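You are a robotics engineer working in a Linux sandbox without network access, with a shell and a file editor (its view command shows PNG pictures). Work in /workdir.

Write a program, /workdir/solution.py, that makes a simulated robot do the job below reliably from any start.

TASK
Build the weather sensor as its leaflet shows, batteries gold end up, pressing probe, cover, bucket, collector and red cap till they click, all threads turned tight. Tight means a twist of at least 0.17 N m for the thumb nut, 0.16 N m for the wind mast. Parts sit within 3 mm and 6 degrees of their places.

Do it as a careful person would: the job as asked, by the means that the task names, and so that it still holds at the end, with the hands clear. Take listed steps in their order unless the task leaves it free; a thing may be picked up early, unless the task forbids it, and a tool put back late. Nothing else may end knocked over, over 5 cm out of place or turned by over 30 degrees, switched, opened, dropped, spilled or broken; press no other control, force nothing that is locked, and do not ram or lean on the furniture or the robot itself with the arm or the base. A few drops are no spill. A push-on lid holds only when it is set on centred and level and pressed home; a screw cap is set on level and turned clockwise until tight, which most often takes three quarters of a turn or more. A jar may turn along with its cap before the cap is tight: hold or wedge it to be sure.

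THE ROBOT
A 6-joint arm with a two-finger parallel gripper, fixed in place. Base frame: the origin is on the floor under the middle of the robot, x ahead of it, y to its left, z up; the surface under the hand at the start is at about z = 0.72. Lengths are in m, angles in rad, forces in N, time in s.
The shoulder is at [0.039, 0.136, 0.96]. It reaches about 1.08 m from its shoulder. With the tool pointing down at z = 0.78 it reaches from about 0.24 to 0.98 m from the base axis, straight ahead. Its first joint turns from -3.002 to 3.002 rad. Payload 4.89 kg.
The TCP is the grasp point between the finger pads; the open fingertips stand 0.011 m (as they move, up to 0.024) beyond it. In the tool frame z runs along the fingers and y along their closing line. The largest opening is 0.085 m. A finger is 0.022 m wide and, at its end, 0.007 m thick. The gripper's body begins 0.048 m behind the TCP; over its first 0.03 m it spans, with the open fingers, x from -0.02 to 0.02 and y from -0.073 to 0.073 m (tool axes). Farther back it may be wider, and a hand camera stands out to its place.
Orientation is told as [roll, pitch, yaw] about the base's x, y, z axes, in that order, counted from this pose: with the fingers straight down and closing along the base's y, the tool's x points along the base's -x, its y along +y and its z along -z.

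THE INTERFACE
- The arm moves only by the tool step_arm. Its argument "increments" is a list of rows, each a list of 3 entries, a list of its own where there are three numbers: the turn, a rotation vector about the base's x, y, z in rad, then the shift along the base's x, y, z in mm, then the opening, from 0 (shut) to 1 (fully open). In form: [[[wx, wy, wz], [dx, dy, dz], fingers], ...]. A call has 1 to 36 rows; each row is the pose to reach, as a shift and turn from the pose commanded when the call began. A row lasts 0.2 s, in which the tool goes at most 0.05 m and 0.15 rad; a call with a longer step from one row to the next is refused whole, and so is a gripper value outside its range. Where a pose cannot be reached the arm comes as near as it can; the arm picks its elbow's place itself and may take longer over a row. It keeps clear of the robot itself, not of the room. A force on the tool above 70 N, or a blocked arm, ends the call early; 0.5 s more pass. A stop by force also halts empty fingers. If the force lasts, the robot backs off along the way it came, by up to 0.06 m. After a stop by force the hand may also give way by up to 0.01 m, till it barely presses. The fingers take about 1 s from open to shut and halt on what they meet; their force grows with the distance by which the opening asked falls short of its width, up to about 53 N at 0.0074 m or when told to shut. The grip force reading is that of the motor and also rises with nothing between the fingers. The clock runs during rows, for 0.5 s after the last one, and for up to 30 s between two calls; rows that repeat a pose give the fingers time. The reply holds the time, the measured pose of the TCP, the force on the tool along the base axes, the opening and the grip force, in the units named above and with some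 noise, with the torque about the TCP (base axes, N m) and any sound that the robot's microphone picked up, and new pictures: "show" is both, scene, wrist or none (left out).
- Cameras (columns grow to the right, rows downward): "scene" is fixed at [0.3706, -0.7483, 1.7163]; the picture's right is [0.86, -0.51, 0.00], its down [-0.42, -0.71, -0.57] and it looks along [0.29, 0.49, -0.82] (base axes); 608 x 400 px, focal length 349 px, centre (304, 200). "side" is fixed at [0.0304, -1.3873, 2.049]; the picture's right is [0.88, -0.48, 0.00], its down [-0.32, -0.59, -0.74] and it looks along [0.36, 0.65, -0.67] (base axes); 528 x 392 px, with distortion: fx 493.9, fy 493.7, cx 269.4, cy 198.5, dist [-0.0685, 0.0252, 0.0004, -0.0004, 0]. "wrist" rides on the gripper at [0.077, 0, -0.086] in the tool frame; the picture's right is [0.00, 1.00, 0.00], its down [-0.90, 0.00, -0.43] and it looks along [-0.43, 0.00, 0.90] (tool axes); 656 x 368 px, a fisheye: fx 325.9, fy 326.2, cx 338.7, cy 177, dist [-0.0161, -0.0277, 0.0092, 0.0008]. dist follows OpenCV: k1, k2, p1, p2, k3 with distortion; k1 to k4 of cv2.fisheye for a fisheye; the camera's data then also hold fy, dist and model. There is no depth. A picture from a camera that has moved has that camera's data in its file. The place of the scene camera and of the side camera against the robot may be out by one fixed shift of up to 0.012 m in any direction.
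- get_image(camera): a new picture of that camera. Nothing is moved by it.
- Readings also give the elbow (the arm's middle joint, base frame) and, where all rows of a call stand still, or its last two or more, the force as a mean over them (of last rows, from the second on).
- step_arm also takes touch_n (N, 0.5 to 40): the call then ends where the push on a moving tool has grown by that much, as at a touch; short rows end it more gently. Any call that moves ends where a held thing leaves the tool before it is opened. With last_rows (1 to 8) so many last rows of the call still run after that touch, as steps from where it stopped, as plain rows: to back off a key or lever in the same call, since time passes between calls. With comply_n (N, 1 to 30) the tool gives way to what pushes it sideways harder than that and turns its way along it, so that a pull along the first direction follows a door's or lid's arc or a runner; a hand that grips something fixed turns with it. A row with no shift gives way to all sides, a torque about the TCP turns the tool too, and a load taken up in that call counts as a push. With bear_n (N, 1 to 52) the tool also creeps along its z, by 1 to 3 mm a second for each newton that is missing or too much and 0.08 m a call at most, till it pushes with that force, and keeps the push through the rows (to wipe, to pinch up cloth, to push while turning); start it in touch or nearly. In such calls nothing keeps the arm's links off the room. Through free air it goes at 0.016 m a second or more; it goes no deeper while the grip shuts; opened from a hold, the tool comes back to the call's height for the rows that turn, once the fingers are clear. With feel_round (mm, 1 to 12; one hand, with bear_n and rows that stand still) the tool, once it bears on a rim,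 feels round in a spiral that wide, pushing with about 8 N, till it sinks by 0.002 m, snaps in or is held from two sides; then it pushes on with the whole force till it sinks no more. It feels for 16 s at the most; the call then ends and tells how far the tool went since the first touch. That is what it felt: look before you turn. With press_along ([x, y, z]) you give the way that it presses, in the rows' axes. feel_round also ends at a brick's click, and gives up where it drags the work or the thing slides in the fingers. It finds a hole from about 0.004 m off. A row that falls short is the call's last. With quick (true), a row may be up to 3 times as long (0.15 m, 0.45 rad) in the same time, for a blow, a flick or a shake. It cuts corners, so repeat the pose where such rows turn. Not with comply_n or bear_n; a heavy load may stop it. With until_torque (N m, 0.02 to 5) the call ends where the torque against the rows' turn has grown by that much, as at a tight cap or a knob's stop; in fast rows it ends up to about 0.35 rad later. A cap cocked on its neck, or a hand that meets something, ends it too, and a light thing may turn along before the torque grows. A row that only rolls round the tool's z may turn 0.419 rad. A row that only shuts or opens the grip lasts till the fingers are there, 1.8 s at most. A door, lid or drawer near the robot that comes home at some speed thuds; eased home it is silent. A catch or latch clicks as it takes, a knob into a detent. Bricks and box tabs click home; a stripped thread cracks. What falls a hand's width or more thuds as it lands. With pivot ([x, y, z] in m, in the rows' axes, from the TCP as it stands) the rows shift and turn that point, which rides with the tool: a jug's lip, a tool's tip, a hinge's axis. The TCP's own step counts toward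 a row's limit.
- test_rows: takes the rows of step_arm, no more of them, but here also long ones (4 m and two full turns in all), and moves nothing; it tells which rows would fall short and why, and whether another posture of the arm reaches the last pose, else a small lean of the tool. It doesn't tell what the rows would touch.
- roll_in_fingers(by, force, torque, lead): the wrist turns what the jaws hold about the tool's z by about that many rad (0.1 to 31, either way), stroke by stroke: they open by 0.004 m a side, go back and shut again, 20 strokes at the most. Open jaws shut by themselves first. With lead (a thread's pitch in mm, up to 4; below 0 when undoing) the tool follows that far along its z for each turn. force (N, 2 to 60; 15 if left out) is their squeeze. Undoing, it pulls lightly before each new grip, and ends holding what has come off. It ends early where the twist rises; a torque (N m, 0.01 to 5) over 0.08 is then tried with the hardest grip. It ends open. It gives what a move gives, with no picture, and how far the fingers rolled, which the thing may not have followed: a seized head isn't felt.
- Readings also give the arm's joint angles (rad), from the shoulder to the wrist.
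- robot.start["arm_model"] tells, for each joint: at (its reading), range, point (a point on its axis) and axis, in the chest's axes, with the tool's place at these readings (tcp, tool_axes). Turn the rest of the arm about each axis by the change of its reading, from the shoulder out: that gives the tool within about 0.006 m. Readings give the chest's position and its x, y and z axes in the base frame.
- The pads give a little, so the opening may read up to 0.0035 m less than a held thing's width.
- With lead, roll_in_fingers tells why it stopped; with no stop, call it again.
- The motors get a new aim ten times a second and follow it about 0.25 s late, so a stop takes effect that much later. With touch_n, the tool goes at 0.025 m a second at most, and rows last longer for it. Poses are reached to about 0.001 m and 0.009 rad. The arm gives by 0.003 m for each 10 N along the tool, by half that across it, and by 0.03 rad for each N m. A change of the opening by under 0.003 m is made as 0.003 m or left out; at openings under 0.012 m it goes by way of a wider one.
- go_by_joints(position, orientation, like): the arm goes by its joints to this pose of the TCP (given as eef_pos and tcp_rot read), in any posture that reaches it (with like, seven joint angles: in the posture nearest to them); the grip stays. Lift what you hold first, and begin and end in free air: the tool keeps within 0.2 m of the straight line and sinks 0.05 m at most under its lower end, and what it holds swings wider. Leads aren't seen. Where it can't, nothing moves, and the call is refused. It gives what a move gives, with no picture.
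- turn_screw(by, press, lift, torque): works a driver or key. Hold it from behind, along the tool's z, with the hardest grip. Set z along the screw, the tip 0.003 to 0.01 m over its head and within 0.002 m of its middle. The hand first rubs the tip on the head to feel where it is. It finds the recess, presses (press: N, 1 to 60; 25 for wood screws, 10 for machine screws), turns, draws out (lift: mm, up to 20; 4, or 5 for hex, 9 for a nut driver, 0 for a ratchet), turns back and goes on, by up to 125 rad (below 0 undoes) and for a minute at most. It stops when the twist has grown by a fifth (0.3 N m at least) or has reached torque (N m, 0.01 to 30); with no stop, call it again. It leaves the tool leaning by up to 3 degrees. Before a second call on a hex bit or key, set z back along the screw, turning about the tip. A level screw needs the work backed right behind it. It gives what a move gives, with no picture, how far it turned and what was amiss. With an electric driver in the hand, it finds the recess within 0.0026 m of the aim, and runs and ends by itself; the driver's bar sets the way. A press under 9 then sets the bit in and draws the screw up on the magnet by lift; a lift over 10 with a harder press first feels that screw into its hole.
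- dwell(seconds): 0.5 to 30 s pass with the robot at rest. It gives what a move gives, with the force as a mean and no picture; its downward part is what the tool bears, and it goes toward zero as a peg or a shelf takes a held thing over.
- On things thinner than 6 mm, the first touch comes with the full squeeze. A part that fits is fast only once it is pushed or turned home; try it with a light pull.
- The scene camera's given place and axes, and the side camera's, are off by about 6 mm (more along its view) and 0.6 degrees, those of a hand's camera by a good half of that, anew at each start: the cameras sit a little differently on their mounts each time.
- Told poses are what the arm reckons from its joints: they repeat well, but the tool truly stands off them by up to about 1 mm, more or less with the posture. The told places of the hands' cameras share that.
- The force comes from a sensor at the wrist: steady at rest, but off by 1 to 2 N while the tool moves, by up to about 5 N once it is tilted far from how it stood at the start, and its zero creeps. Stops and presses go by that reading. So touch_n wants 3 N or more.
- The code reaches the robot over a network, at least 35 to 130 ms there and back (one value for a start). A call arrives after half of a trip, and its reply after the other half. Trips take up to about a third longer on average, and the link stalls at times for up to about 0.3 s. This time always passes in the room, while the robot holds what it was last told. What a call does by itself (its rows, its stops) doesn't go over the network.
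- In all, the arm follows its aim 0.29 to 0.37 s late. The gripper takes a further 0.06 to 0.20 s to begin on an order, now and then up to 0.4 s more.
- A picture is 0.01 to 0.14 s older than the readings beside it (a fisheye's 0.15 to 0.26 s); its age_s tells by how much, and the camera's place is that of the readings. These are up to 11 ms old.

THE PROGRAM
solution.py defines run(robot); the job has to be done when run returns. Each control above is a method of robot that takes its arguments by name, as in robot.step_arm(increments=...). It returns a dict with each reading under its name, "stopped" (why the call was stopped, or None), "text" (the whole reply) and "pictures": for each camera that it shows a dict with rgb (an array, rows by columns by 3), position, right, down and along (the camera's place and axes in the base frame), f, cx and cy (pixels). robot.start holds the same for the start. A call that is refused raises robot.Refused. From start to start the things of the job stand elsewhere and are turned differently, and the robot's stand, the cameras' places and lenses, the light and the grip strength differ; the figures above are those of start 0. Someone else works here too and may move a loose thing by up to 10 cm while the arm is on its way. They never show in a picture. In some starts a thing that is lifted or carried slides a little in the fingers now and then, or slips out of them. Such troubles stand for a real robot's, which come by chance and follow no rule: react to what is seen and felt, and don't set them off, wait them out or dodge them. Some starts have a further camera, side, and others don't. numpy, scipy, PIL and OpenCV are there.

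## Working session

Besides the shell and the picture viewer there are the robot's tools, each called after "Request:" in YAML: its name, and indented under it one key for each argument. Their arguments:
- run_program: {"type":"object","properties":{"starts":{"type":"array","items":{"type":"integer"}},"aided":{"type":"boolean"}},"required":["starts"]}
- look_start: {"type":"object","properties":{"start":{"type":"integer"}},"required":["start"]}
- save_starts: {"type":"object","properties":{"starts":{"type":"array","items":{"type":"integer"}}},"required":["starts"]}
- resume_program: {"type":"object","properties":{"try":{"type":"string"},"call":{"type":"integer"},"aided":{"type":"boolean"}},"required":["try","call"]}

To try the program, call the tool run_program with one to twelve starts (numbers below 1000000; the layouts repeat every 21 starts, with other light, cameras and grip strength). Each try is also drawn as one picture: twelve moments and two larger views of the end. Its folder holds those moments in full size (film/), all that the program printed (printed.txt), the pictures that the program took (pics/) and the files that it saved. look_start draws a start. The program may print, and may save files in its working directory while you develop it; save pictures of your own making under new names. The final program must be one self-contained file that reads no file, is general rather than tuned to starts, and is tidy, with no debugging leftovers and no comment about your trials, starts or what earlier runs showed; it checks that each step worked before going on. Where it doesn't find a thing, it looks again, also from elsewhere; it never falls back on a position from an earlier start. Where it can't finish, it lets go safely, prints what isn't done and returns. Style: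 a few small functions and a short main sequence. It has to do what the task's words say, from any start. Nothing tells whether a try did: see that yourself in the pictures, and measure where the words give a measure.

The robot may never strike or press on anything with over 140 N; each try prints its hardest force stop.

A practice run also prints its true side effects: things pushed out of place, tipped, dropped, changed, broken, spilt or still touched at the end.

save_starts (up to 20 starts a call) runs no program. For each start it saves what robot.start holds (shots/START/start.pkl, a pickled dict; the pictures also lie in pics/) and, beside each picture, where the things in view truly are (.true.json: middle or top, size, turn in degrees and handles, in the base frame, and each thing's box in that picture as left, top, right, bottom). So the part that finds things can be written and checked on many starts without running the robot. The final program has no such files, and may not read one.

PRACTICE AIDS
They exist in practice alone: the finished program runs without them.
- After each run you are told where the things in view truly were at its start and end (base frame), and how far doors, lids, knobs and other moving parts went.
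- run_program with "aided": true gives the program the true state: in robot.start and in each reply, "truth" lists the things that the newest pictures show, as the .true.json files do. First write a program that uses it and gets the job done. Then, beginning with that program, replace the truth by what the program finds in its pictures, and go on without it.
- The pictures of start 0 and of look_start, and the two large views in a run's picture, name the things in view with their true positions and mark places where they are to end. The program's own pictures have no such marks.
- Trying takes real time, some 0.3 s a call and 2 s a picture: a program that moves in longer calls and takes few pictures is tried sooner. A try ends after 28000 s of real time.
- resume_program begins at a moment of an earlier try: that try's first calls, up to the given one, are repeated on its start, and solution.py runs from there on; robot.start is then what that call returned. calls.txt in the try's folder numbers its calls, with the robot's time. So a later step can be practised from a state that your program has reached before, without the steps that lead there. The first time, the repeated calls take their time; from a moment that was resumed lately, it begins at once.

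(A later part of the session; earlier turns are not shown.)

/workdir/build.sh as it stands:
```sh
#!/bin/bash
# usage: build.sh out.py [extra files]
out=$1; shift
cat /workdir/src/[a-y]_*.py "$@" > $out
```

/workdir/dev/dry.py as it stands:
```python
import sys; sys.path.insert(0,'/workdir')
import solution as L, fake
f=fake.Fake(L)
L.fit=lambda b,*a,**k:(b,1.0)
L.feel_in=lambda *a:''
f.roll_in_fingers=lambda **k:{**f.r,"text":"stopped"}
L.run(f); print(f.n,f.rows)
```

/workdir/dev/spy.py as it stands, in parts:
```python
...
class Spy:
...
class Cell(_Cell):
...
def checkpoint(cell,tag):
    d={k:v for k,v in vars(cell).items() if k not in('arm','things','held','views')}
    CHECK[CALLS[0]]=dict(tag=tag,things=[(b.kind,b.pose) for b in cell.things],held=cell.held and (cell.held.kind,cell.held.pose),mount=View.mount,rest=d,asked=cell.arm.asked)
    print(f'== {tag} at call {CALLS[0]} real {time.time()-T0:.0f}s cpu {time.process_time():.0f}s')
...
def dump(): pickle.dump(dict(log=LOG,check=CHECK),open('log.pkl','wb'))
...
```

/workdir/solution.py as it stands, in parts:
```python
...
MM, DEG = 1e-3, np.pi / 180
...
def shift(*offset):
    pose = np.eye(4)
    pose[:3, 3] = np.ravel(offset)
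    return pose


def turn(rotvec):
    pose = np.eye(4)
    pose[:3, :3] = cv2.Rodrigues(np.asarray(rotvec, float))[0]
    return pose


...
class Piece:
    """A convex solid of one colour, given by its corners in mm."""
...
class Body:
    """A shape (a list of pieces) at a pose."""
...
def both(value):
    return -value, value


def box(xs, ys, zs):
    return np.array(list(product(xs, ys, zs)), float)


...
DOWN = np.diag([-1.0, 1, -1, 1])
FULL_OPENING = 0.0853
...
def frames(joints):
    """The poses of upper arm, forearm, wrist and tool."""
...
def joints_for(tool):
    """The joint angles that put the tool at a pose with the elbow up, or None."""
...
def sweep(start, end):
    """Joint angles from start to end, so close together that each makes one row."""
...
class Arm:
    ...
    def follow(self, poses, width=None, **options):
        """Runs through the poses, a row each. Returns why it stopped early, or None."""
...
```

```bash
cd /workdir && grep -v -e line_up -e 'pick<' -e 'release<' -e 'set_down<' runs/013_start0/printed.txt | sed -n '/== 12/,$p' | cut -c1-250 | head -100; ./build.sh dev/lib.py; python dev/showlog.py 013_start0 -3 -2 -1 -8 full
```

```text
== 12 at call 223 real 81s cpu 1s
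  fit pick cover q=0.61 moved [-0.36, 0.47, 0.0, 0.0, 0.0, 0.04] pic 12
  fit pick cover q=0.67 moved [0.42, 0.62, 0.0, 0.0, 0.0, 0.07] pic 13
  fit measure_held cover q=0.73 moved [0.26, 0.42, 0.86, -0.0, 1.83, -0.18] pic 14
  fit bring bracket q=0.80 moved [-0.03, 0.16, 0.0, 0.0, 0.0, -0.11] pic 14
   foot off [-0.18, -0.51, 52.61, 0.11, 0.23, -0.22]
  #250 main<run {'touch_n': 5} t=767 (754.7,-163.4,89.1) F=[-0.5, 0.4, 1.0] Tz=-0.02 w=73.7 g=51 stopped in row 15: TOUCH
   foot off [0.41, 0.35, 1.22, -0.06, -0.23, 0.31]
  #251 press<main {'bear_n': 25} t=769 (754.6,-164.4,87.0) F=[-6.3, 2.4, 24.7] Tz=-0.01 w=73.7 g=51 heard: snap
   foot off [0.26, -0.32, -0.89, 0.34, -0.17, 0.31]
  fit seated cover q=0.70 moved [0.17, 0.42, 0.26, 0.0, 0.0, 0.27] pic 16
== 13 at call 255 real 138s cpu 2s
  fit pick bucket q=0.64 moved [0.24, 0.04, 0.0, 0.0, -0.0, -0.0] pic 17
  fit pick bucket q=0.82 moved [0.04, -0.4, 0.0, 0.0, 0.0, -0.04] pic 18
  fit measure_held bucket q=0.80 moved [-0.75, 0.56, 0.49, -0.04, -0.23, -0.28] pic 19
  fit bring bracket q=0.89 moved [-0.04, -0.21, 0.0, 0.0, 0.0, 0.16] pic 19
   foot off [0.19, 0.17, 11.71, 0.17, 0.07, -0.17]
  #278 main<run {'touch_n': 5} t=819 (755.3,-335.1,77.1) F=[0.2, -0.4, 0.3] Tz=0.03 w=22.0 g=53 stopped in row 5: TOUCH
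   foot off [0.59, -0.4, 0.61, 0.06, 0.07, -0.17]
  #279 press<main {'bear_n': 25} t=821 (755.2,-335.3,76.7) F=[-2.9, 1.5, 25.3] Tz=0.03 w=22.0 g=53
  #280 press<main {'bear_n': 40} t=824 (754.7,-335.1,75.8) F=[-9.3, 6.2, 39.0] Tz=-0.01 w=22.0 g=53 heard: snap
   foot off [0.14, -0.73, -0.68, -0.46, -0.15, 0.0]
  fit seated bucket q=0.63 moved [0.13, 0.12, 0.43, 0.0, 0.0, -0.05] pic 21
== 14 at call 284 real 195s cpu 3s
  fit pick collector q=0.92 moved [-0.16, 0.2, 0.0, 0.0, 0.0, 1.2] pic 22
  fit measure_held collector q=0.82 moved [0.2, -0.03, 0.35, 0.04, -0.44, -0.71] pic 23
  fit bring bracket q=0.89 moved [-0.12, -0.34, 0.0, 0.0, 0.0, -0.02] pic 23
   foot off [-0.23, 0.04, 30.94, 0.02, -0.08, -0.02]
  #299 main<run {'touch_n': 5} t=851 (726.2,-364.9,136.8) F=[-0.3, -0.1, 0.1] Tz=0.0 w=4.1 g=49 stopped in row 9: TOUCH
   foot off [0.11, -0.0, 0.54, -0.06, -0.16, -0.02]
  #300 press<main {'bear_n': 25} t=854 (725.9,-366.0,135.7) F=[-4.1, -0.4, 23.9] Tz=0.11 w=4.1 g=49
  #301 press<main {'bear_n': 40} t=856 (726.0,-366.0,135.7) F=[-6.9, 1.6, 39.5] Tz=0.1 w=4.1 g=49
  #302 press<main {'bear_n': 52} t=858 (726.7,-366.4,133.4) F=[-7.9, 3.4, 49.7] Tz=0.21 w=4.1 g=49
   foot off [1.69, -1.92, -2.66, -0.43, -0.93, 0.38]
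  fit seated collector q=0.88 moved [-0.14, 0.92, 0.77, 0.0, 0.0, 0.03] pic 25
== 15 at call 306 real 248s cpu 3s
  fit pick guard q=0.93 moved [0.08, 0.25, 0.0, 0.0, 0.0, -0.32] pic 26
  fit measure_held guard q=0.80 moved [-0.65, 0.16, 0.43, -0.03, 0.2, -0.31] pic 27
  fit bring bracket q=0.85 moved [0.17, 0.01, 0.0, 0.0, 0.0, 0.04] pic 27
   foot off [0.25, -0.12, 21.37, -0.08, 0.02, 0.07]
  #316 main<run {'touch_n': 5} t=882 (754.8,-335.6,143.7) F=[0.0, -0.3, 0.7] Tz=0.0 w=13.9 g=53 stopped in row 7: TOUCH
   foot off [0.25, -0.32, -0.73, -0.08, 0.02, 0.07]
  fit seated guard q=0.17 moved [-0.9, -0.88, 0.28, 0.0, 0.0, -0.62] pic 29
== 16 at call 320 real 270s cpu 4s
  fit pick mast q=0.77 moved [0.03, -0.45, 0.0, 0.0, -0.0, -0.3] pic 30
  fit pick mast q=0.75 moved [-0.79, -1.75, 0.0, 0.0, 0.0, 0.82] pic 31
  fit measure_held mast q=0.83 moved [0.61, 0.32, 0.54, 0.01, 0.13, -0.35] pic 32
  fit bring bracket q=0.92 moved [0.15, 0.19, 0.0, 0.0, 0.0, -0.05] pic 32
   foot off [0.07, -0.32, 19.56, 0.02, 0.28, 0.05]
  #347 main<run {'touch_n': 5} t=939 (755.3,-237.5,211.2) F=[-1.0, -0.1, -0.4] Tz=0.01 w=11.6 g=53 stopped in row 6: TOUCH
   foot off [-0.92, 0.54, 5.66, 0.08, 0.37, 0.05]
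  #348 main<run {'by': 31, 'force': 15, 'torque': 0.22, 'lead': 1.0} t=1002 (755.6,-237.6,207.6) F=[0.1, -0.7, -0.9] Tz=-0.03 w=18.3 g=0 fingers rolled: 15.184 strokes: 8
  #349 main<run {'by': 31, 'force': 15, 'torque': 0.22, 'lead': 1.0} t=1059 (755.4,-237.6,205.3) F=[0.1, -0.3, -0.7] Tz=-0.03 w=18.3 g=0 fingers rolled: 9.547 strokes: 6 stopped: the twist at the wrist rose to the torque asked for
  fit seated mast q=0.80 moved [0.1, 0.0, -2.02, 0.0, 0.0, 3.36] pic 34
== 17 at call 353 real 549s cpu 5s
  fit pick vane q=0.69 moved [0.58, -0.26, 0.0, 0.0, 0.0, -0.16] pic 35
  fit measure_held vane q=0.64 moved [1.85, 0.64, -0.1, 0.04, 2.66, 0.09] pic 36
  fit bring bracket q=0.91 moved [-0.41, -0.02, 0.0, 0.0, 0.0, -0.01] pic 36
   foot off [0.05, 0.32, 81.56, -0.14, -0.13, 0.09]
  #369 main<run {'touch_n': 5} t=1093 (754.4,-237.1,206.9) F=[0.2, 0.2, 0.0] Tz=-0.02 w=20.9 g=52 stopped in row 22: TOUCH
   foot off [0.52, 0.49, 0.96, -0.03, -0.24, 0.1]
  fit seated vane q=0.61 moved [-0.11, 0.31, 1.03, 0.0, 0.0, -0.29] pic 38
== 18 at call 373 real 590s cpu 5s
  fit pick rotor q=0.73 moved [0.49, -0.35, 0.0, 0.0, 0.0, -0.2] pic 39
  fit pick rotor q=0.69 moved [-1.02, -0.44, 0.0, 0.0, 0.0, -0.35] pic 40
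  fit measure_held rotor q=0.66 moved [0.03, 0.22, -0.48, 0.05, 0.17, 0.11] pic 41
  fit bring bracket q=0.93 moved [0.3, 0.06, 0.0, 0.0, 0.0, 0.04] pic 41
   foot off [-0.43, 0.47, 55.28, 0.08, -0.43, -0.04]
  #400 main<run {'touch_n': 5} t=1142 (754.3,-237.4,250.3) F=[-0.3, -0.2, -0.1] Tz=0.01 w=21.5 g=53 stopped in row 16: TOUCH
   foot off [-0.18, 0.28, 0.78, 0.09, -0.38, -0.04]
  fit seated rotor q=0.69 moved [-0.5, 0.03, 0.24, 0.0, 0.0, -1.65] pic 43
== 19 at call 404 real 640s cpu 6s
  fit pick cap q=0.61 moved [0.62, -0.06, 0.0, 0.0, 0.0, -5.15] pic 44
  fit pick cap q=0.53 moved [0.29, -0.64, 0.0, 0.0, 0.0, -9.89] pic 45
  fit measure_held cap q=0.56 moved [0.63, 0.28, -1.7, -0.01, 0.7, 0.15] pic 46
  fit bring bracket q=0.94 moved [-0.22, -0.05, 0.0, 0.0, 0.0, -0.05] pic 46
   foot off [0.18, -0.16, 9.6, -0.18, 0.25, -0.05]
  #427 main<run {'touch_n': 5} t=1184 (754.8,-237.5,271.8) F=[-0.4, -0.7, 0.4] Tz=-0.02 w=17.7 g=52 stopped in row 4: TOUCH
   foot off [-0.22, 0.24, 4.5, -0.18, 0.25, -0.05]
  #428 feel_in<main {'bear_n': 8, 'feel_round': 3} t=1193 (752.0,-236.6,272.4) F=[6.2, -1.6, -0.7] Tz=-0.01 w=17.7 g=53 the tool went since the first touch: [-0.0029, 0.0009, 0.0006] stopped in row 3: it sank and bears again, or is held from two side
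   foot off [-2.49, 0.89, 5.1, -0.73, -0.95, -0.16]
  #429 press<main {'bear_n': 25} t=1195 (753.2,-236.6,270.5) F=[6.1, -1.2, 25.2] Tz=0.03 w=17.7 g=53 heard: snap
   foot off [-0.97, 0.8, 3.2, -0.95, -1.68, -0.04]
  fit seated cap q=0.60 moved [-0.77, 0.71, 3.27, 0.0, 0.0, -1.99] pic 48
== end at call 437 real 730s cpu 7s
```

View /workdir/v/a.png

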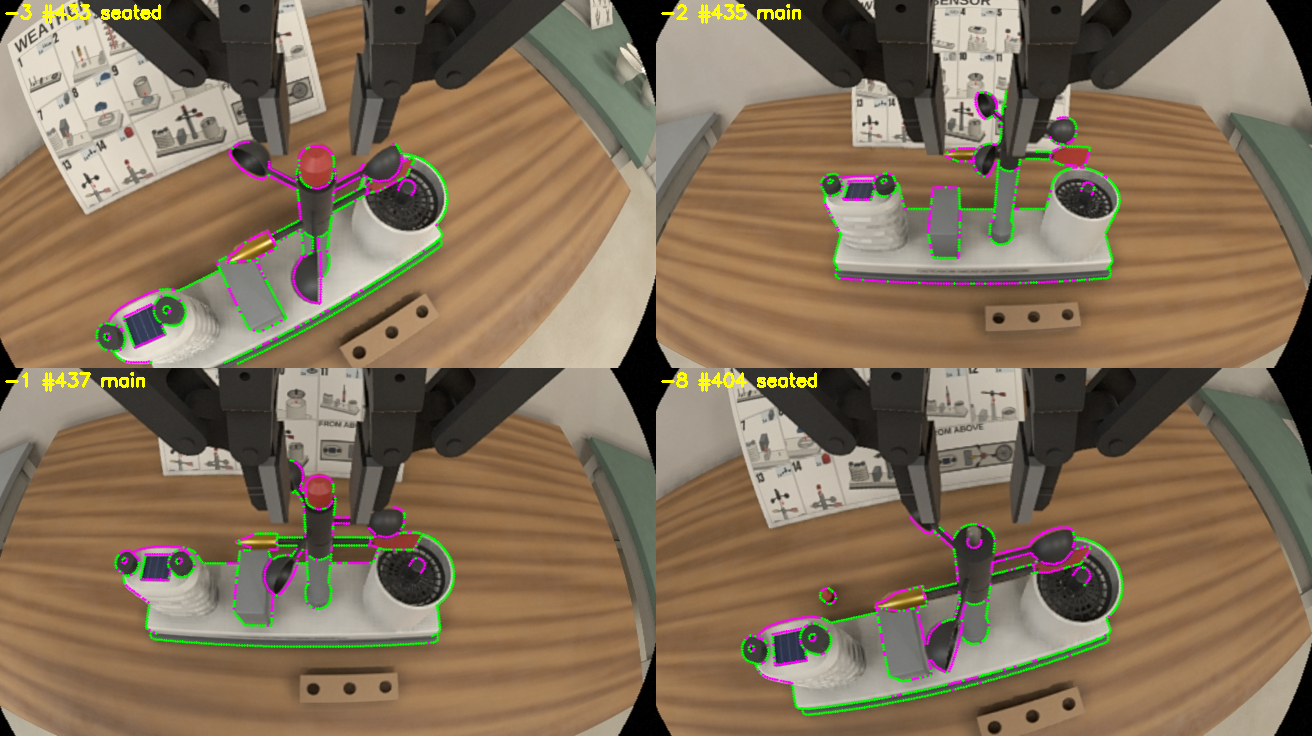

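```bash
cd /workdir && cat > dev/m10.py <<'E'
def run(robot):
    cell=Cell(Spy(robot))
    cell.things.append(Body('clutter',[Piece('hole',box((0,1500),both(1500),(720,1000)))],shift(.25,0,0)))
    try:
        for r,azs in ((.38,np.linspace(90,-90,9)),(.70,np.linspace(-90,90,10))):
            for az in azs:
                goal=shift(.06,0,1.10)@turn(az*DEG*Z)@shift(r,0,0)@DOWN
                cell.arm.asked=FULL_OPENING
                cell.arm.follow([frames(j)[3] for j in sweep(cell.arm.joints,joints_for(goal))]+[goal]*2,show='wrist')
    finally: checkpoint(cell,'end'); dump()
E
./build.sh solution.py dev/spy.py dev/m10.py && (cd /tmp && python /workdir/dev/dry.py | tail -3)
```

```text
  #19 run  t=40 (60.0,700.0,380.0) F=[0.0, 0.0, 0.0] Tz=0.0 w=85.3 g=0
== end at call 19 real 0s cpu 1s
19 145
```

Request:
run_program:
  starts: [0,1,2,3,4,5,6,7,8,9,10,11]

```text
start 0: the program ran to its end; ended at 44 s after 20 calls; force stops 0; side effects: none; picture: runs/014_start0/film.png
truly, at the start (base frame, m): sensor bracket middle [0.755, -0.2, 0.791], turned -90.0 degrees; shield plate middle [0.583, -0.095, 0.728], turned -7.0 degrees; shield plate middle [0.598, 0.089, 0.728], turned -80.0 degrees; shield plate middle [0.531, 0.234, 0.728], turned -78.0 degrees; shield plate middle [0.905, 0.293, 0.728], turned -33.0 degrees; shield plate middle [0.692, 0.215, 0.728], turned -57.0 degrees; solar roof middle [0.779, 0.063, 0.727], turned -154.0 degrees; green battery middle [0.585, -0.008, 0.745], turned 168.0 degrees; green battery middle [0.576, -0.188, 0.745], turned 149.0 degrees; green battery middle [0.624, -0.525, 0.745], turned 175.0 degrees; wind vane middle [0.557, -0.579, 0.733], turned -87.0 degrees; cup rotor middle [0.778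, -0.621, 0.742], turned 1.0 degrees; leaf guard middle [0.654, -0.627, 0.733], turned 81.0 degrees; temperature probe middle [0.669, -0.055, 0.728], turned -97.0 degrees; thumb nut middle [0.801, 0.222, 0.728], turned 90.0 degrees; thumb nut middle [0.619, -0.17, 0.728], turned -131.0 degrees
truly, at the end (base frame, m): sensor bracket middle [0.755, -0.2, 0.791], turned -90.0 degrees; shield plate middle [0.583, -0.095, 0.728], turned -7.0 degrees; shield plate middle [0.598, 0.089, 0.728], turned -80.0 degrees; shield plate middle [0.531, 0.234, 0.728], turned -78.0 degrees; shield plate middle [0.905, 0.293, 0.728], turned -33.0 degrees; shield plate middle [0.692, 0.215, 0.728], turned -57.0 degrees; solar roof middle [0.779, 0.063, 0.727], turned -154.0 degrees; green battery middle [0.585, -0.008, 0.745], turned 168.0 degrees; green battery middle [0.576, -0.188, 0.745], turned 149.0 degrees; green battery middle [0.624, -0.525, 0.745], turned 175.0 degrees; wind vane middle [0.557, -0.579, 0.733], turned -87.0 degrees; cup rotor middle [0.778, -0.621, 0.742], turned 1.0 degrees; leaf guard middle [0.654, -0.627, 0.733], turned 81.0 degrees; temperature probe middle [0.669, -0.055, 0.728], turned -97.0 degrees; thumb nut middle [0.801, 0.222, 0.728], turned 90.0 degrees; thumb nut middle [0.619, -0.17, 0.728], turned -131.0 degrees
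 0.043 m and 0.07 rad)
  #3 run<_run_code  t=5 (131.5,392.2,379.6) F=[0.9, -0.2, -0.1] Tz=-0.01 w=85.3 g=0 out of reach, approached as far as the arm can: row 1 (row 1: the arm would meet the robot's body; short by 0.04 m and 0.087 rad)
  #4 run<_run_code  t=6 (131.5,392.2,379.6) F=[0.9, 0.2, 0.0] Tz=-0.02 w=85.3 g=0 out of reach, approached as far as the arm can: row 1 (row 1: the arm would meet the robot's body; short by 0.044 m and 0.105 rad)
  #5 run<_run_code  t=7 (131.5,392.2,379.6) F=[0.7, 0.0, 0.0] Tz=-0.01 w=85.3 g=0 out of reach, approached as far as the arm can: row 1 (row 1: the arm would meet the robot's body; short by 0.042 m and 0.105 rad)
  #6 run<_run_code  t=8 (131.5,392.2,379.6) F=[0.7, -0.3, -0.2] Tz=-0.02 w=85.3 g=0 out of reach, approached as far as the arm can: row 1 (row 1: the arm would meet the robot's body; short by 0.044 m and 0.105 rad)
  #7 run<_run_code  t=9 (131.5,392.2,379.6) F=[0.7, 0.4, 0.1] Tz=-0.02 w=85.3 g=0 out of reach, approached as far as the arm can: row 1 (row 1: the arm would meet the robot's body; short by 0.043 m and 0.105 rad)
  #8 run<_run_code  t=10 (131.5,392.2,379.6) F=[0.6, 0.1, 0.0] Tz=-0.02 w=85.3 g=0 out of reach, approached as far as the arm can: row 1 (row 1: the arm would meet the robot's body; short by 0.044 m and 0.105 rad)
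  #9 run<_run_code  t=11 (131.5,392.2,379.6) F=[0.4, -0.3, 0.1] Tz=-0.01 w=85.3 g=0 out of reach, approached as far as the arm can: row 1 (row 1: the arm would meet the robot's body; short by 0.043 m and 0.105 rad)
  #10 run<_run_code  t=19 (435.3,-515.1,399.9) F=[-0.8, -0.6, -0.3] Tz=-0.02 w=85.3 g=0
  #11 run<_run_code  t=22 (60.1,-699.5,379.6) F=[-0.1, -0.3, 0.1] Tz=-0.01 w=85.3 g=0
  #12 run<_run_code  t=25 (299.5,-657.7,379.7) F=[0.2, -0.3, -0.4] Tz=0.0 w=85.3 g=0
  #13 run<_run_code  t=27 (510.5,-535.7,380.2) F=[-0.1, -1.0, 0.0] Tz=-0.02 w=85.3 g=0
  #14 run<_run_code  t=29 (666.1,-349.6,380.2) F=[-0.3, -0.4, 0.2] Tz=-0.03 w=85.3 g=0
  #15 run<_run_code  t=32 (749.2,-121.3,379.9) F=[0.1, -0.1, 0.1] Tz=-0.02 w=85.3 g=0
  #16 run<_run_code  t=34 (749.1,121.6,380.1) F=[-0.5, 0.2, -0.2] Tz=-0.04 w=85.3 g=0
  #17 run<_run_code  t=36 (665.9,350.0,380.0) F=[0.0, -0.6, 0.1] Tz=-0.01 w=85.3 g=0
  #18 run<_run_code  t=39 (510.2,536.5,380.3) F=[0.1, -0.6, -0.1] Tz=-0.01 w=85.3 g=0
  #19 run<_run_code  t=41 (299.4,657.9,379.8) F=[0.1, -0.4, -0.1] Tz=-0.02 w=85.3 g=0
  #20 run<_run_code  t=44 (60.0,699.7,379.9) F=[0.3, -0.2, 0.0] Tz=-0.02 w=85.3 g=0
== end at call 20 real 46s cpu 1s

start 1: the program ran to its end; ended at 45 s after 20 calls; force stops 0; side effects: none; picture: runs/014_start1/film.png
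truly, at the start (base frame, m): sensor bracket middle [0.675, -0.392, 0.791], turned -135.0 degrees; shield plate middle [0.649, -0.171, 0.728], turned -138.0 degrees; shield plate middle [1.029, -0.122, 0.728], turned 152.0 degrees; shield plate middle [0.94, 0.006, 0.728], turned -153.0 degrees; shield plate middle [0.794, -0.122, 0.728], turned 21.0 degrees; shield plate middle [0.873, -0.216, 0.728], turned 131.0 degrees; solar roof middle [0.964, -0.19, 0.727], turned -51.0 degrees; green battery middle [0.554, -0.286, 0.745], turned 164.0 degrees; green battery middle [0.743, -0.512, 0.745], turned -19.0 degrees; green battery middle [0.651, -0.684, 0.745], turned 161.0 degrees; wind vane middle [0.271, -0.658, 0.733], turned -90.0 degrees; cup rotor middle [0.342, -0.531, 0.742], turned -136.0 degrees; leaf guard middle [0.544, -0.758, 0.733], turned 131.0 degrees; temperature probe middle [0.669, -0.263, 0.728], turned -51.0 degrees; thumb nut middle [0.943, -0.315, 0.728], turned 140.0 degrees; thumb nut middle [0.67, -0.525, 0.728], turned -93.0 degrees
truly, at the end (base frame, m): sensor bracket middle [0.675, -0.392, 0.791], turned -135.0 degrees; shield plate middle [0.649, -0.171, 0.728], turned -138.0 degrees; shield plate middle [1.029, -0.122, 0.728], turned 152.0 degrees; shield plate middle [0.94, 0.006, 0.728], turned -153.0 degrees; shield plate middle [0.794, -0.122, 0.728], turned 21.0 degrees; shield plate middle [0.873, -0.216, 0.728], turned 131.0 degrees; solar roof middle [0.964, -0.19, 0.727], turned -51.0 degrees; green battery middle [0.554, -0.286, 0.745], turned 164.0 degrees; green battery middle [0.743, -0.512, 0.745], turned -19.0 degrees; green battery middle [0.651, -0.684, 0.745], turned 161.0 degrees; wind vane middle [0.271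, -0.658, 0.733], turned -90.0 degrees; cup rotor middle [0.342, -0.531, 0.742], turned -136.0 degrees; leaf guard middle [0.544, -0.758, 0.733], turned 131.0 degrees; temperature probe middle [0.669, -0.263, 0.728], turned -51.0 degrees; thumb nut middle [0.943, -0.315, 0.728], turned 140.0 degrees; thumb nut middle [0.67, -0.525, 0.728], turned -93.0 degrees
 short by 0.04 m and 0.105 rad)
  #3 run<_run_code  t=6 (137.3,391.1,380.3) F=[-0.4, 0.1, -0.2] Tz=0.01 w=85.2 g=0 out of reach, approached as far as the arm can: row 1 (row 1: the arm would meet the robot's body; short by 0.04 m and 0.105 rad)
  #4 run<_run_code  t=7 (137.3,391.1,380.3) F=[-0.4, 0.2, -0.3] Tz=0.01 w=85.2 g=0 out of reach, approached as far as the arm can: row 1 (row 1: the arm would meet the robot's body; short by 0.044 m and 0.105 rad)
  #5 run<_run_code  t=8 (137.3,391.1,380.3) F=[0.0, 0.1, -0.2] Tz=0.01 w=85.2 g=0 out of reach, approached as far as the arm can: row 1 (row 1: the arm would meet the robot's body; short by 0.043 m and 0.105 rad)
  #6 run<_run_code  t=9 (137.3,391.1,380.3) F=[-0.5, 0.1, 0.0] Tz=0.01 w=85.2 g=0 out of reach, approached as far as the arm can: row 1 (row 1: the arm would meet the robot's body; short by 0.044 m and 0.105 rad)
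  #7 run<_run_code  t=10 (137.3,391.1,380.3) F=[-0.5, -0.1, -0.2] Tz=0.01 w=85.2 g=0 out of reach, approached as far as the arm can: row 1 (row 1: the arm would meet the robot's body; short by 0.043 m and 0.105 rad)
  #8 run<_run_code  t=11 (137.3,391.1,380.3) F=[-0.5, -0.1, 0.2] Tz=0.01 w=85.2 g=0 out of reach, approached as far as the arm can: row 1 (row 1: the arm would meet the robot's body; short by 0.045 m and 0.105 rad)
  #9 run<_run_code  t=12 (137.3,391.1,380.3) F=[-0.6, 0.1, -0.2] Tz=0.01 w=85.2 g=0 out of reach, approached as far as the arm can: row 1 (row 1: the arm would meet the robot's body; short by 0.044 m and 0.105 rad)
  #10 run<_run_code  t=20 (410.8,-537.5,399.1) F=[-0.2, -0.2, -0.1] Tz=0.01 w=85.2 g=0
  #11 run<_run_code  t=24 (60.1,-699.8,380.0) F=[0.0, 0.1, 0.2] Tz=0.01 w=85.2 g=0
  #12 run<_run_code  t=26 (299.9,-657.8,379.7) F=[-1.0, -0.3, -0.4] Tz=0.02 w=85.2 g=0
  #13 run<_run_code  t=29 (510.6,-536.2,380.1) F=[-0.2, -0.1, 0.3] Tz=0.0 w=85.2 g=0
  #14 run<_run_code  t=31 (666.6,-349.4,380.3) F=[-0.6, -0.6, -0.4] Tz=0.01 w=85.2 g=0
  #15 run<_run_code  t=33 (749.7,-121.2,380.3) F=[-0.6, -0.4, 0.3] Tz=0.01 w=85.2 g=0
  #16 run<_run_code  t=36 (749.6,121.5,379.6) F=[-0.4, -0.4, -0.3] Tz=0.01 w=85.2 g=0
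  #17 run<_run_code  t=38 (666.7,350.0,379.5) F=[-0.2, -0.5, 0.2] Tz=0.01 w=85.2 g=0
  #18 run<_run_code  t=40 (509.9,536.3,380.0) F=[0.0, -0.2, 0.0] Tz=0.01 w=85.2 g=0
  #19 run<_run_code  t=42 (299.8,657.6,380.6) F=[-0.1, 0.2, 0.0] Tz=0.0 w=85.2 g=0
  #20 run<_run_code  t=45 (60.4,700.1,380.3) F=[0.2, -0.2, 0.0] Tz=0.0 w=85.2 g=0
== end at call 20 real 48s cpu 1s

start 2: the program ran to its end; ended at 41 s after 19 calls; force stops 0; side effects: none; picture: runs/014_start2/film.png
truly, at the start (base frame, m): sensor bracket middle [0.655, -0.2, 0.791], turned -90.0 degrees; shield plate middle [0.533, -0.062, 0.728], turned -84.0 degrees; shield plate middle [0.487, 0.062, 0.728], turned 78.0 degrees; shield plate middle [0.486, 0.173, 0.728], turned -175.0 degrees; shield plate middle [0.732, 0.23, 0.728], turned 171.0 degrees; shield plate middle [0.62, 0.224, 0.728], turned 89.0 degrees; solar roof middle [0.675, 0.051, 0.727], turned 1.0 degrees; green battery middle [0.448, -0.319, 0.745], turned -44.0 degrees; green battery middle [0.477, -0.441, 0.745], turned -16.0 degrees; green battery middle [0.45, -0.205, 0.745], turned 179.0 degrees; wind vane middle [0.465, -0.629, 0.733], turned -96.0 degrees; cup rotor middle [0.574, -0.499, 0.742], turned -81.0 degrees; leaf guard middle [0.604, -0.652, 0.733], turned -135.0 degrees; temperature probe middle [0.575, 0.043, 0.728], turned 125.0 degrees; thumb nut middle [0.488, -0.221, 0.728], turned -92.0 degrees; thumb nut middle [0.785, -0.107, 0.728], turned 21.0 degrees
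truly, at the end (base frame, m): sensor bracket middle [0.655, -0.2, 0.791], turned -90.0 degrees; shield plate middle [0.533, -0.062, 0.728], turned -84.0 degrees; shield plate middle [0.487, 0.062, 0.728], turned 78.0 degrees; shield plate middle [0.486, 0.173, 0.728], turned -175.0 degrees; shield plate middle [0.732, 0.23, 0.728], turned 171.0 degrees; shield plate middle [0.62, 0.224, 0.728], turned 89.0 degrees; solar roof middle [0.675, 0.051, 0.727], turned 1.0 degrees; green battery middle [0.448, -0.319, 0.745], turned -44.0 degrees; green battery middle [0.477, -0.441, 0.745], turned -16.0 degrees; green battery middle [0.45, -0.205, 0.745], turned 179.0 degrees; wind vane middle [0.465, -0.629, 0.733], turned -96.0 degrees; cup rotor middle [0.574, -0.499, 0.742], turned -81.0 degrees; leaf guard middle [0.604, -0.652, 0.733], turned -135.0 degrees; temperature probe middle [0.575, 0.043, 0.728], turned 125.0 degrees; thumb nut middle [0.488, -0.221, 0.728], turned -92.0 degrees; thumb nut middle [0.785, -0.107, 0.728], turned 21.0 degrees
  #1 run<_run_code  t=5 (223.6,351.6,367.0) F=[0.1, -0.2, 0.0] Tz=0.0 w=85.1 g=0 out of reach, approached as far as the arm can: row 20 (row 20: the arm would meet the robot's body; short by 0.044 m and 0.07 rad)
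  #2 run<_run_code  t=6 (223.9,351.5,367.0) F=[0.4, -0.4, -0.1] Tz=0.0 w=85.1 g=0 out of reach, approached as far as the arm can: row 1 (row 1: the arm would meet the robot's body; short by 0.022 m and 0.105 rad)
  #3 run<_run_code  t=7 (329.2,268.4,380.3) F=[0.1, 0.1, 0.0] Tz=0.01 w=85.1 g=0
  #4 run<_run_code  t=9 (410.7,145.2,380.3) F=[0.2, -0.3, 0.2] Tz=0.01 w=85.1 g=0
  #5 run<_run_code  t=11 (439.9,-0.7,380.6) F=[0.2, 0.1, -0.1] Tz=0.01 w=85.1 g=0
  #6 run<_run_code  t=13 (411.2,-145.3,380.0) F=[0.0, 0.5, 0.5] Tz=0.0 w=85.1 g=0
  #7 run<_run_code  t=15 (329.0,-268.4,379.9) F=[0.6, -0.2, 0.4] Tz=0.0 w=85.1 g=0
  #8 run<_run_code  t=17 (205.3,-351.5,380.1) F=[0.0, -0.3, 0.2] Tz=0.0 w=85.1 g=0
  #9 run<_run_code  t=18 (89.3,-378.2,380.2) F=[0.5, 0.0, 0.6] Tz=0.0 w=85.1 g=0 out of reach, approached as far as the arm can: row 4 (row 4: the arm would meet the robot's body; short by 0.029 m and 0.087 rad)
  #10 run<_run_code  t=21 (60.5,-700.7,379.9) F=[0.2, 0.1, -0.5] Tz=0.0 w=85.1 g=0
  #11 run<_run_code  t=23 (300.0,-658.6,380.2) F=[-0.3, -0.6, -0.1] Tz=0.01 w=85.1 g=0
  #12 run<_run_code  t=25 (510.6,-536.6,380.1) F=[-0.1, -0.4, 0.3] Tz=0.0 w=85.1 g=0
  #13 run<_run_code  t=27 (666.9,-350.1,380.1) F=[-0.5, -0.7, 0.4] Tz=0.0 w=85.1 g=0
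  #14 run<_run_code  t=30 (749.4,-121.8,380.0) F=[-0.1, -0.4, -0.1] Tz=0.03 w=85.1 g=0
  #15 run<_run_code  t=32 (749.3,121.2,380.0) F=[0.5, -0.7, 0.4] Tz=0.0 w=85.1 g=0
  #16 run<_run_code  t=34 (666.4,349.4,379.8) F=[-0.2, -0.1, 0.2] Tz=0.01 w=85.1 g=0
  #17 run<_run_code  t=36 (510.3,536.2,380.3) F=[0.5, -0.7, 0.5] Tz=0.0 w=85.1 g=0
  #18 run<_run_code  t=39 (299.3,657.3,379.7) F=[0.6, -0.2, 0.4] Tz=0.0 w=85.1 g=0
  #19 run<_run_code  t=41 (60.2,699.5,380.4) F=[0.2, 0.0, 0.3] Tz=0.03 w=85.1 g=0
== end at call 19 real 45s cpu 1s

start 3: the program ran to its end; ended at 42 s after 20 calls; force stops 0; side effects: none; picture: runs/014_start3/film.png
truly, at the start (base frame, m): sensor bracket middle [0.706, 0.292, 0.791], turned -89.0 degrees; shield plate middle [0.463, 0.401, 0.728], turned 104.0 degrees; shield plate middle [0.759, 0.769, 0.728], turned -172.0 degrees; shield plate middle [0.572, 0.533, 0.728], turned 52.0 degrees; shield plate middle [0.837, 0.395, 0.728], turned -119.0 degrees; shield plate middle [0.626, 0.789, 0.728], turned -16.0 degrees; solar roof middle [0.723, 0.62, 0.727], turned 2.0 degrees; green battery middle [0.544, 0.217, 0.745], turned 177.0 degrees; green battery middle [0.842, 0.174, 0.745], turned 113.0 degrees; green battery middle [0.597, 0.049, 0.745], turned -107.0 degrees; wind vane middle [0.529, -0.047, 0.733], turned -86.0 degrees; cup rotor middle [0.697, -0.016, 0.742], turned -92.0 degrees; leaf guard middle [0.625, -0.176, 0.733], turned 21.0 degrees; temperature probe middle [0.508, 0.154, 0.728], turned 63.0 degrees; thumb nut middle [0.798, 0.213, 0.728], turned -15.0 degrees; thumb nut middle [0.798, 0.556, 0.728], turned 92.0 degrees
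truly, at the end (base frame, m): sensor bracket middle [0.706, 0.292, 0.791], turned -89.0 degrees; shield plate middle [0.463, 0.401, 0.728], turned 104.0 degrees; shield plate middle [0.759, 0.769, 0.728], turned -172.0 degrees; shield plate middle [0.572, 0.533, 0.728], turned 52.0 degrees; shield plate middle [0.837, 0.395, 0.728], turned -119.0 degrees; shield plate middle [0.626, 0.789, 0.728], turned -16.0 degrees; solar roof middle [0.723, 0.62, 0.727], turned 2.0 degrees; green battery middle [0.544, 0.217, 0.745], turned 177.0 degrees; green battery middle [0.842, 0.174, 0.745], turned 113.0 degrees; green battery middle [0.597, 0.049, 0.745], turned -107.0 degrees; wind vane middle [0.529, -0.047, 0.733], turned -86.0 degrees; cup rotor middle [0.697, -0.016, 0.742], turned -92.0 degrees; leaf guard middle [0.625, -0.176, 0.733], turned 21.0 degrees; temperature probe middle [0.508, 0.154, 0.728], turned 63.0 degrees; thumb nut middle [0.798, 0.213, 0.728], turned -15.0 degrees; thumb nut middle [0.798, 0.556, 0.728], turned 92.0 degrees
meet the robot's body; short by 0.044 m and 0.052 rad)
  #3 run<_run_code  t=4 (131.9,392.1,374.7) F=[0.1, 0.0, 0.2] Tz=0.0 w=85.2 g=0 out of reach, approached as far as the arm can: row 1 (row 1: the arm would meet the robot's body; short by 0.039 m and 0.087 rad)
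  #4 run<_run_code  t=5 (131.9,392.1,374.7) F=[0.0, 0.0, 0.2] Tz=0.01 w=85.2 g=0 out of reach, approached as far as the arm can: row 1 (row 1: the arm would meet the robot's body; short by 0.044 m and 0.105 rad)
  #5 run<_run_code  t=6 (131.9,392.1,374.7) F=[0.1, -0.1, 0.3] Tz=0.01 w=85.2 g=0 out of reach, approached as far as the arm can: row 1 (row 1: the arm would meet the robot's body; short by 0.043 m and 0.105 rad)
  #6 run<_run_code  t=7 (131.9,392.1,374.7) F=[0.1, -0.2, 0.3] Tz=0.01 w=85.2 g=0 out of reach, approached as far as the arm can: row 1 (row 1: the arm would meet the robot's body; short by 0.045 m and 0.105 rad)
  #7 run<_run_code  t=8 (131.9,392.1,374.7) F=[0.0, 0.1, 0.1] Tz=0.0 w=85.2 g=0 out of reach, approached as far as the arm can: row 1 (row 1: the arm would meet the robot's body; short by 0.044 m and 0.105 rad)
  #8 run<_run_code  t=9 (131.9,392.1,374.7) F=[0.2, -0.1, 0.0] Tz=0.0 w=85.2 g=0 out of reach, approached as far as the arm can: row 1 (row 1: the arm would meet the robot's body; short by 0.045 m and 0.105 rad)
  #9 run<_run_code  t=10 (132.6,391.4,374.8) F=[-0.1, -0.3, 0.0] Tz=0.02 w=85.2 g=0 out of reach, approached as far as the arm can: row 1 (row 1: the arm would meet the robot's body; short by 0.043 m and 0.105 rad)
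  #10 run<_run_code  t=18 (435.0,-515.7,398.1) F=[0.5, 0.3, 0.4] Tz=0.0 w=85.2 g=0
  #11 run<_run_code  t=21 (59.8,-699.8,379.9) F=[0.0, 0.0, 0.0] Tz=0.01 w=85.2 g=0
  #12 run<_run_code  t=23 (299.8,-657.4,379.9) F=[-0.2, -0.2, 0.3] Tz=0.01 w=85.2 g=0
  #13 run<_run_code  t=26 (510.1,-535.8,379.6) F=[-0.2, -0.1, 0.0] Tz=0.0 w=85.2 g=0
  #14 run<_run_code  t=28 (666.4,-349.9,380.3) F=[-0.1, 0.1, 0.1] Tz=0.0 w=85.2 g=0
  #15 run<_run_code  t=30 (749.6,-121.4,380.2) F=[-0.3, -0.4, 0.1] Tz=0.01 w=85.2 g=0
  #16 run<_run_code  t=32 (749.5,121.8,379.7) F=[0.1, -0.3, 0.1] Tz=0.0 w=85.2 g=0
  #17 run<_run_code  t=35 (666.5,350.1,380.0) F=[0.4, -0.4, 0.2] Tz=0.01 w=85.2 g=0
  #18 run<_run_code  t=37 (509.8,536.6,380.3) F=[0.3, -0.1, -0.3] Tz=0.0 w=85.2 g=0
  #19 run<_run_code  t=39 (299.7,658.2,380.1) F=[0.4, -0.2, 0.4] Tz=0.01 w=85.2 g=0
  #20 run<_run_code  t=42 (59.7,699.9,379.8) F=[0.4, 0.2, -0.1] Tz=0.0 w=85.2 g=0
== end at call 20 real 42s cpu 1s

start 4: the program ran to its end; ended at 43 s after 19 calls; force stops 0; side effects: none; picture: runs/014_start4/film.png
truly, at the start (base frame, m): sensor bracket middle [0.723, -0.07, 0.791], turned -90.0 degrees; shield plate middle [0.569, 0.13, 0.728], turned 161.0 degrees; shield plate middle [0.617, 0.363, 0.728], turned 93.0 degrees; shield plate middle [0.52, 0.386, 0.728], turned -15.0 degrees; shield plate middle [0.732, 0.439, 0.728], turned 50.0 degrees; shield plate middle [0.638, 0.252, 0.728], turned 167.0 degrees; solar roof middle [0.755, 0.257, 0.727], turned 91.0 degrees; green battery middle [0.827, 0.21, 0.745], turned -129.0 degrees; green battery middle [0.828, -0.188, 0.745], turned 124.0 degrees; green battery middle [0.588, -0.545, 0.745], turned -105.0 degrees; wind vane middle [0.525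, -0.485, 0.733], turned -92.0 degrees; cup rotor middle [0.624, -0.379, 0.742], turned -106.0 degrees; leaf guard middle [0.793, -0.504, 0.733], turned 127.0 degrees; temperature probe middle [0.591, 0.053, 0.728], turned 41.0 degrees; thumb nut middle [0.833, -0.081, 0.728], turned -94.0 degrees; thumb nut middle [0.613, -0.258, 0.728], turned 37.0 degrees
truly, at the end (base frame, m): sensor bracket middle [0.723, -0.07, 0.791], turned -90.0 degrees; shield plate middle [0.569, 0.13, 0.728], turned 161.0 degrees; shield plate middle [0.617, 0.363, 0.728], turned 93.0 degrees; shield plate middle [0.52, 0.386, 0.728], turned -15.0 degrees; shield plate middle [0.732, 0.439, 0.728], turned 50.0 degrees; shield plate middle [0.638, 0.252, 0.728], turned 167.0 degrees; solar roof middle [0.755, 0.257, 0.727], turned 91.0 degrees; green battery middle [0.827, 0.21, 0.745], turned -129.0 degrees; green battery middle [0.828, -0.188, 0.745], turned 124.0 degrees; green battery middle [0.588, -0.545, 0.745], turned -105.0 degrees; wind vane middle [0.525, -0.485, 0.733], turned -92.0 degrees; cup rotor middle [0.624, -0.379, 0.742], turned -106.0 degrees; leaf guard middle [0.793, -0.504, 0.733], turned 127.0 degrees; temperature probe middle [0.591, 0.053, 0.728], turned 41.0 degrees; thumb nut middle [0.833, -0.081, 0.728], turned -94.0 degrees; thumb nut middle [0.613, -0.258, 0.728], turned 37.0 degrees
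  #1 run<_run_code  t=4 (178.2,377.9,361.6) F=[0.3, -0.1, -0.4] Tz=0.0 w=85.2 g=0 out of reach, approached as far as the arm can: row 15 (row 15: the arm would meet the robot's body; short by 0.006 m and 0.017 rad)
  #2 run<_run_code  t=5 (178.0,377.0,361.5) F=[0.1, 0.2, 0.2] Tz=0.0 w=85.2 g=0 out of reach, approached as far as the arm can: row 1 (row 1: the arm would meet the robot's body; short by 0.042 m and 0.122 rad)
  #3 run<_run_code  t=6 (181.1,375.5,362.5) F=[-0.8, 0.4, -0.2] Tz=0.0 w=85.2 g=0 out of reach, approached as far as the arm can: row 1 (row 1: the arm would meet the robot's body; short by 0.035 m and 0.087 rad)
  #4 run<_run_code  t=9 (411.2,145.3,379.9) F=[-0.3, 0.9, 0.2] Tz=0.0 w=85.2 g=0
  #5 run<_run_code  t=11 (439.7,0.7,380.1) F=[-0.2, -0.3, 0.3] Tz=0.01 w=85.2 g=0
  #6 run<_run_code  t=13 (410.8,-145.2,380.3) F=[0.3, -0.5, 0.7] Tz=0.0 w=85.2 g=0
  #7 run<_run_code  t=15 (327.9,-268.2,379.8) F=[0.3, 0.3, 0.1] Tz=0.01 w=85.2 g=0
  #8 run<_run_code  t=17 (205.4,-350.7,380.0) F=[0.1, 0.6, 0.5] Tz=0.01 w=85.2 g=0
  #9 run<_run_code  t=18 (88.8,-378.1,380.2) F=[0.5, 0.6, 0.7] Tz=0.01 w=85.2 g=0 out of reach, approached as far as the arm can: row 4 (row 4: the arm would meet the robot's body; short by 0.029 m and 0.07 rad)
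  #10 run<_run_code  t=21 (61.0,-700.1,379.5) F=[-0.1, 0.7, 1.0] Tz=0.02 w=85.2 g=0
  #11 run<_run_code  t=23 (300.4,-657.6,379.8) F=[-0.4, 0.9, 0.3] Tz=0.0 w=85.2 g=0
  #12 run<_run_code  t=26 (510.8,-535.9,379.4) F=[-0.4, 0.0, 0.3] Tz=0.01 w=85.2 g=0
  #13 run<_run_code  t=28 (666.8,-349.8,379.2) F=[0.1, -0.2, 0.4] Tz=0.01 w=85.2 g=0
  #14 run<_run_code  t=31 (749.5,-121.0,379.3) F=[-0.1, -0.2, -0.4] Tz=0.01 w=85.2 g=0
  #15 run<_run_code  t=33 (750.3,121.9,380.0) F=[0.0, 0.1, 0.4] Tz=0.0 w=85.2 g=0
  #16 run<_run_code  t=36 (666.9,349.9,379.6) F=[-0.1, 0.2, 0.2] Tz=0.0 w=85.2 g=0
  #17 run<_run_code  t=38 (510.5,536.1,379.8) F=[0.4, 0.1, 1.0] Tz=0.01 w=85.2 g=0
  #18 run<_run_code  t=40 (299.9,657.7,379.6) F=[0.2, 0.4, 0.1] Tz=0.0 w=85.2 g=0
  #19 run<_run_code  t=43 (60.6,700.1,379.5) F=[-0.6, 0.2, -0.3] Tz=0.01 w=85.2 g=0
== end at call 19 real 39s cpu 1s

start 5: the program ran to its end; ended at 43 s after 19 calls; force stops 0; side effects: none; picture: runs/014_start5/film.png
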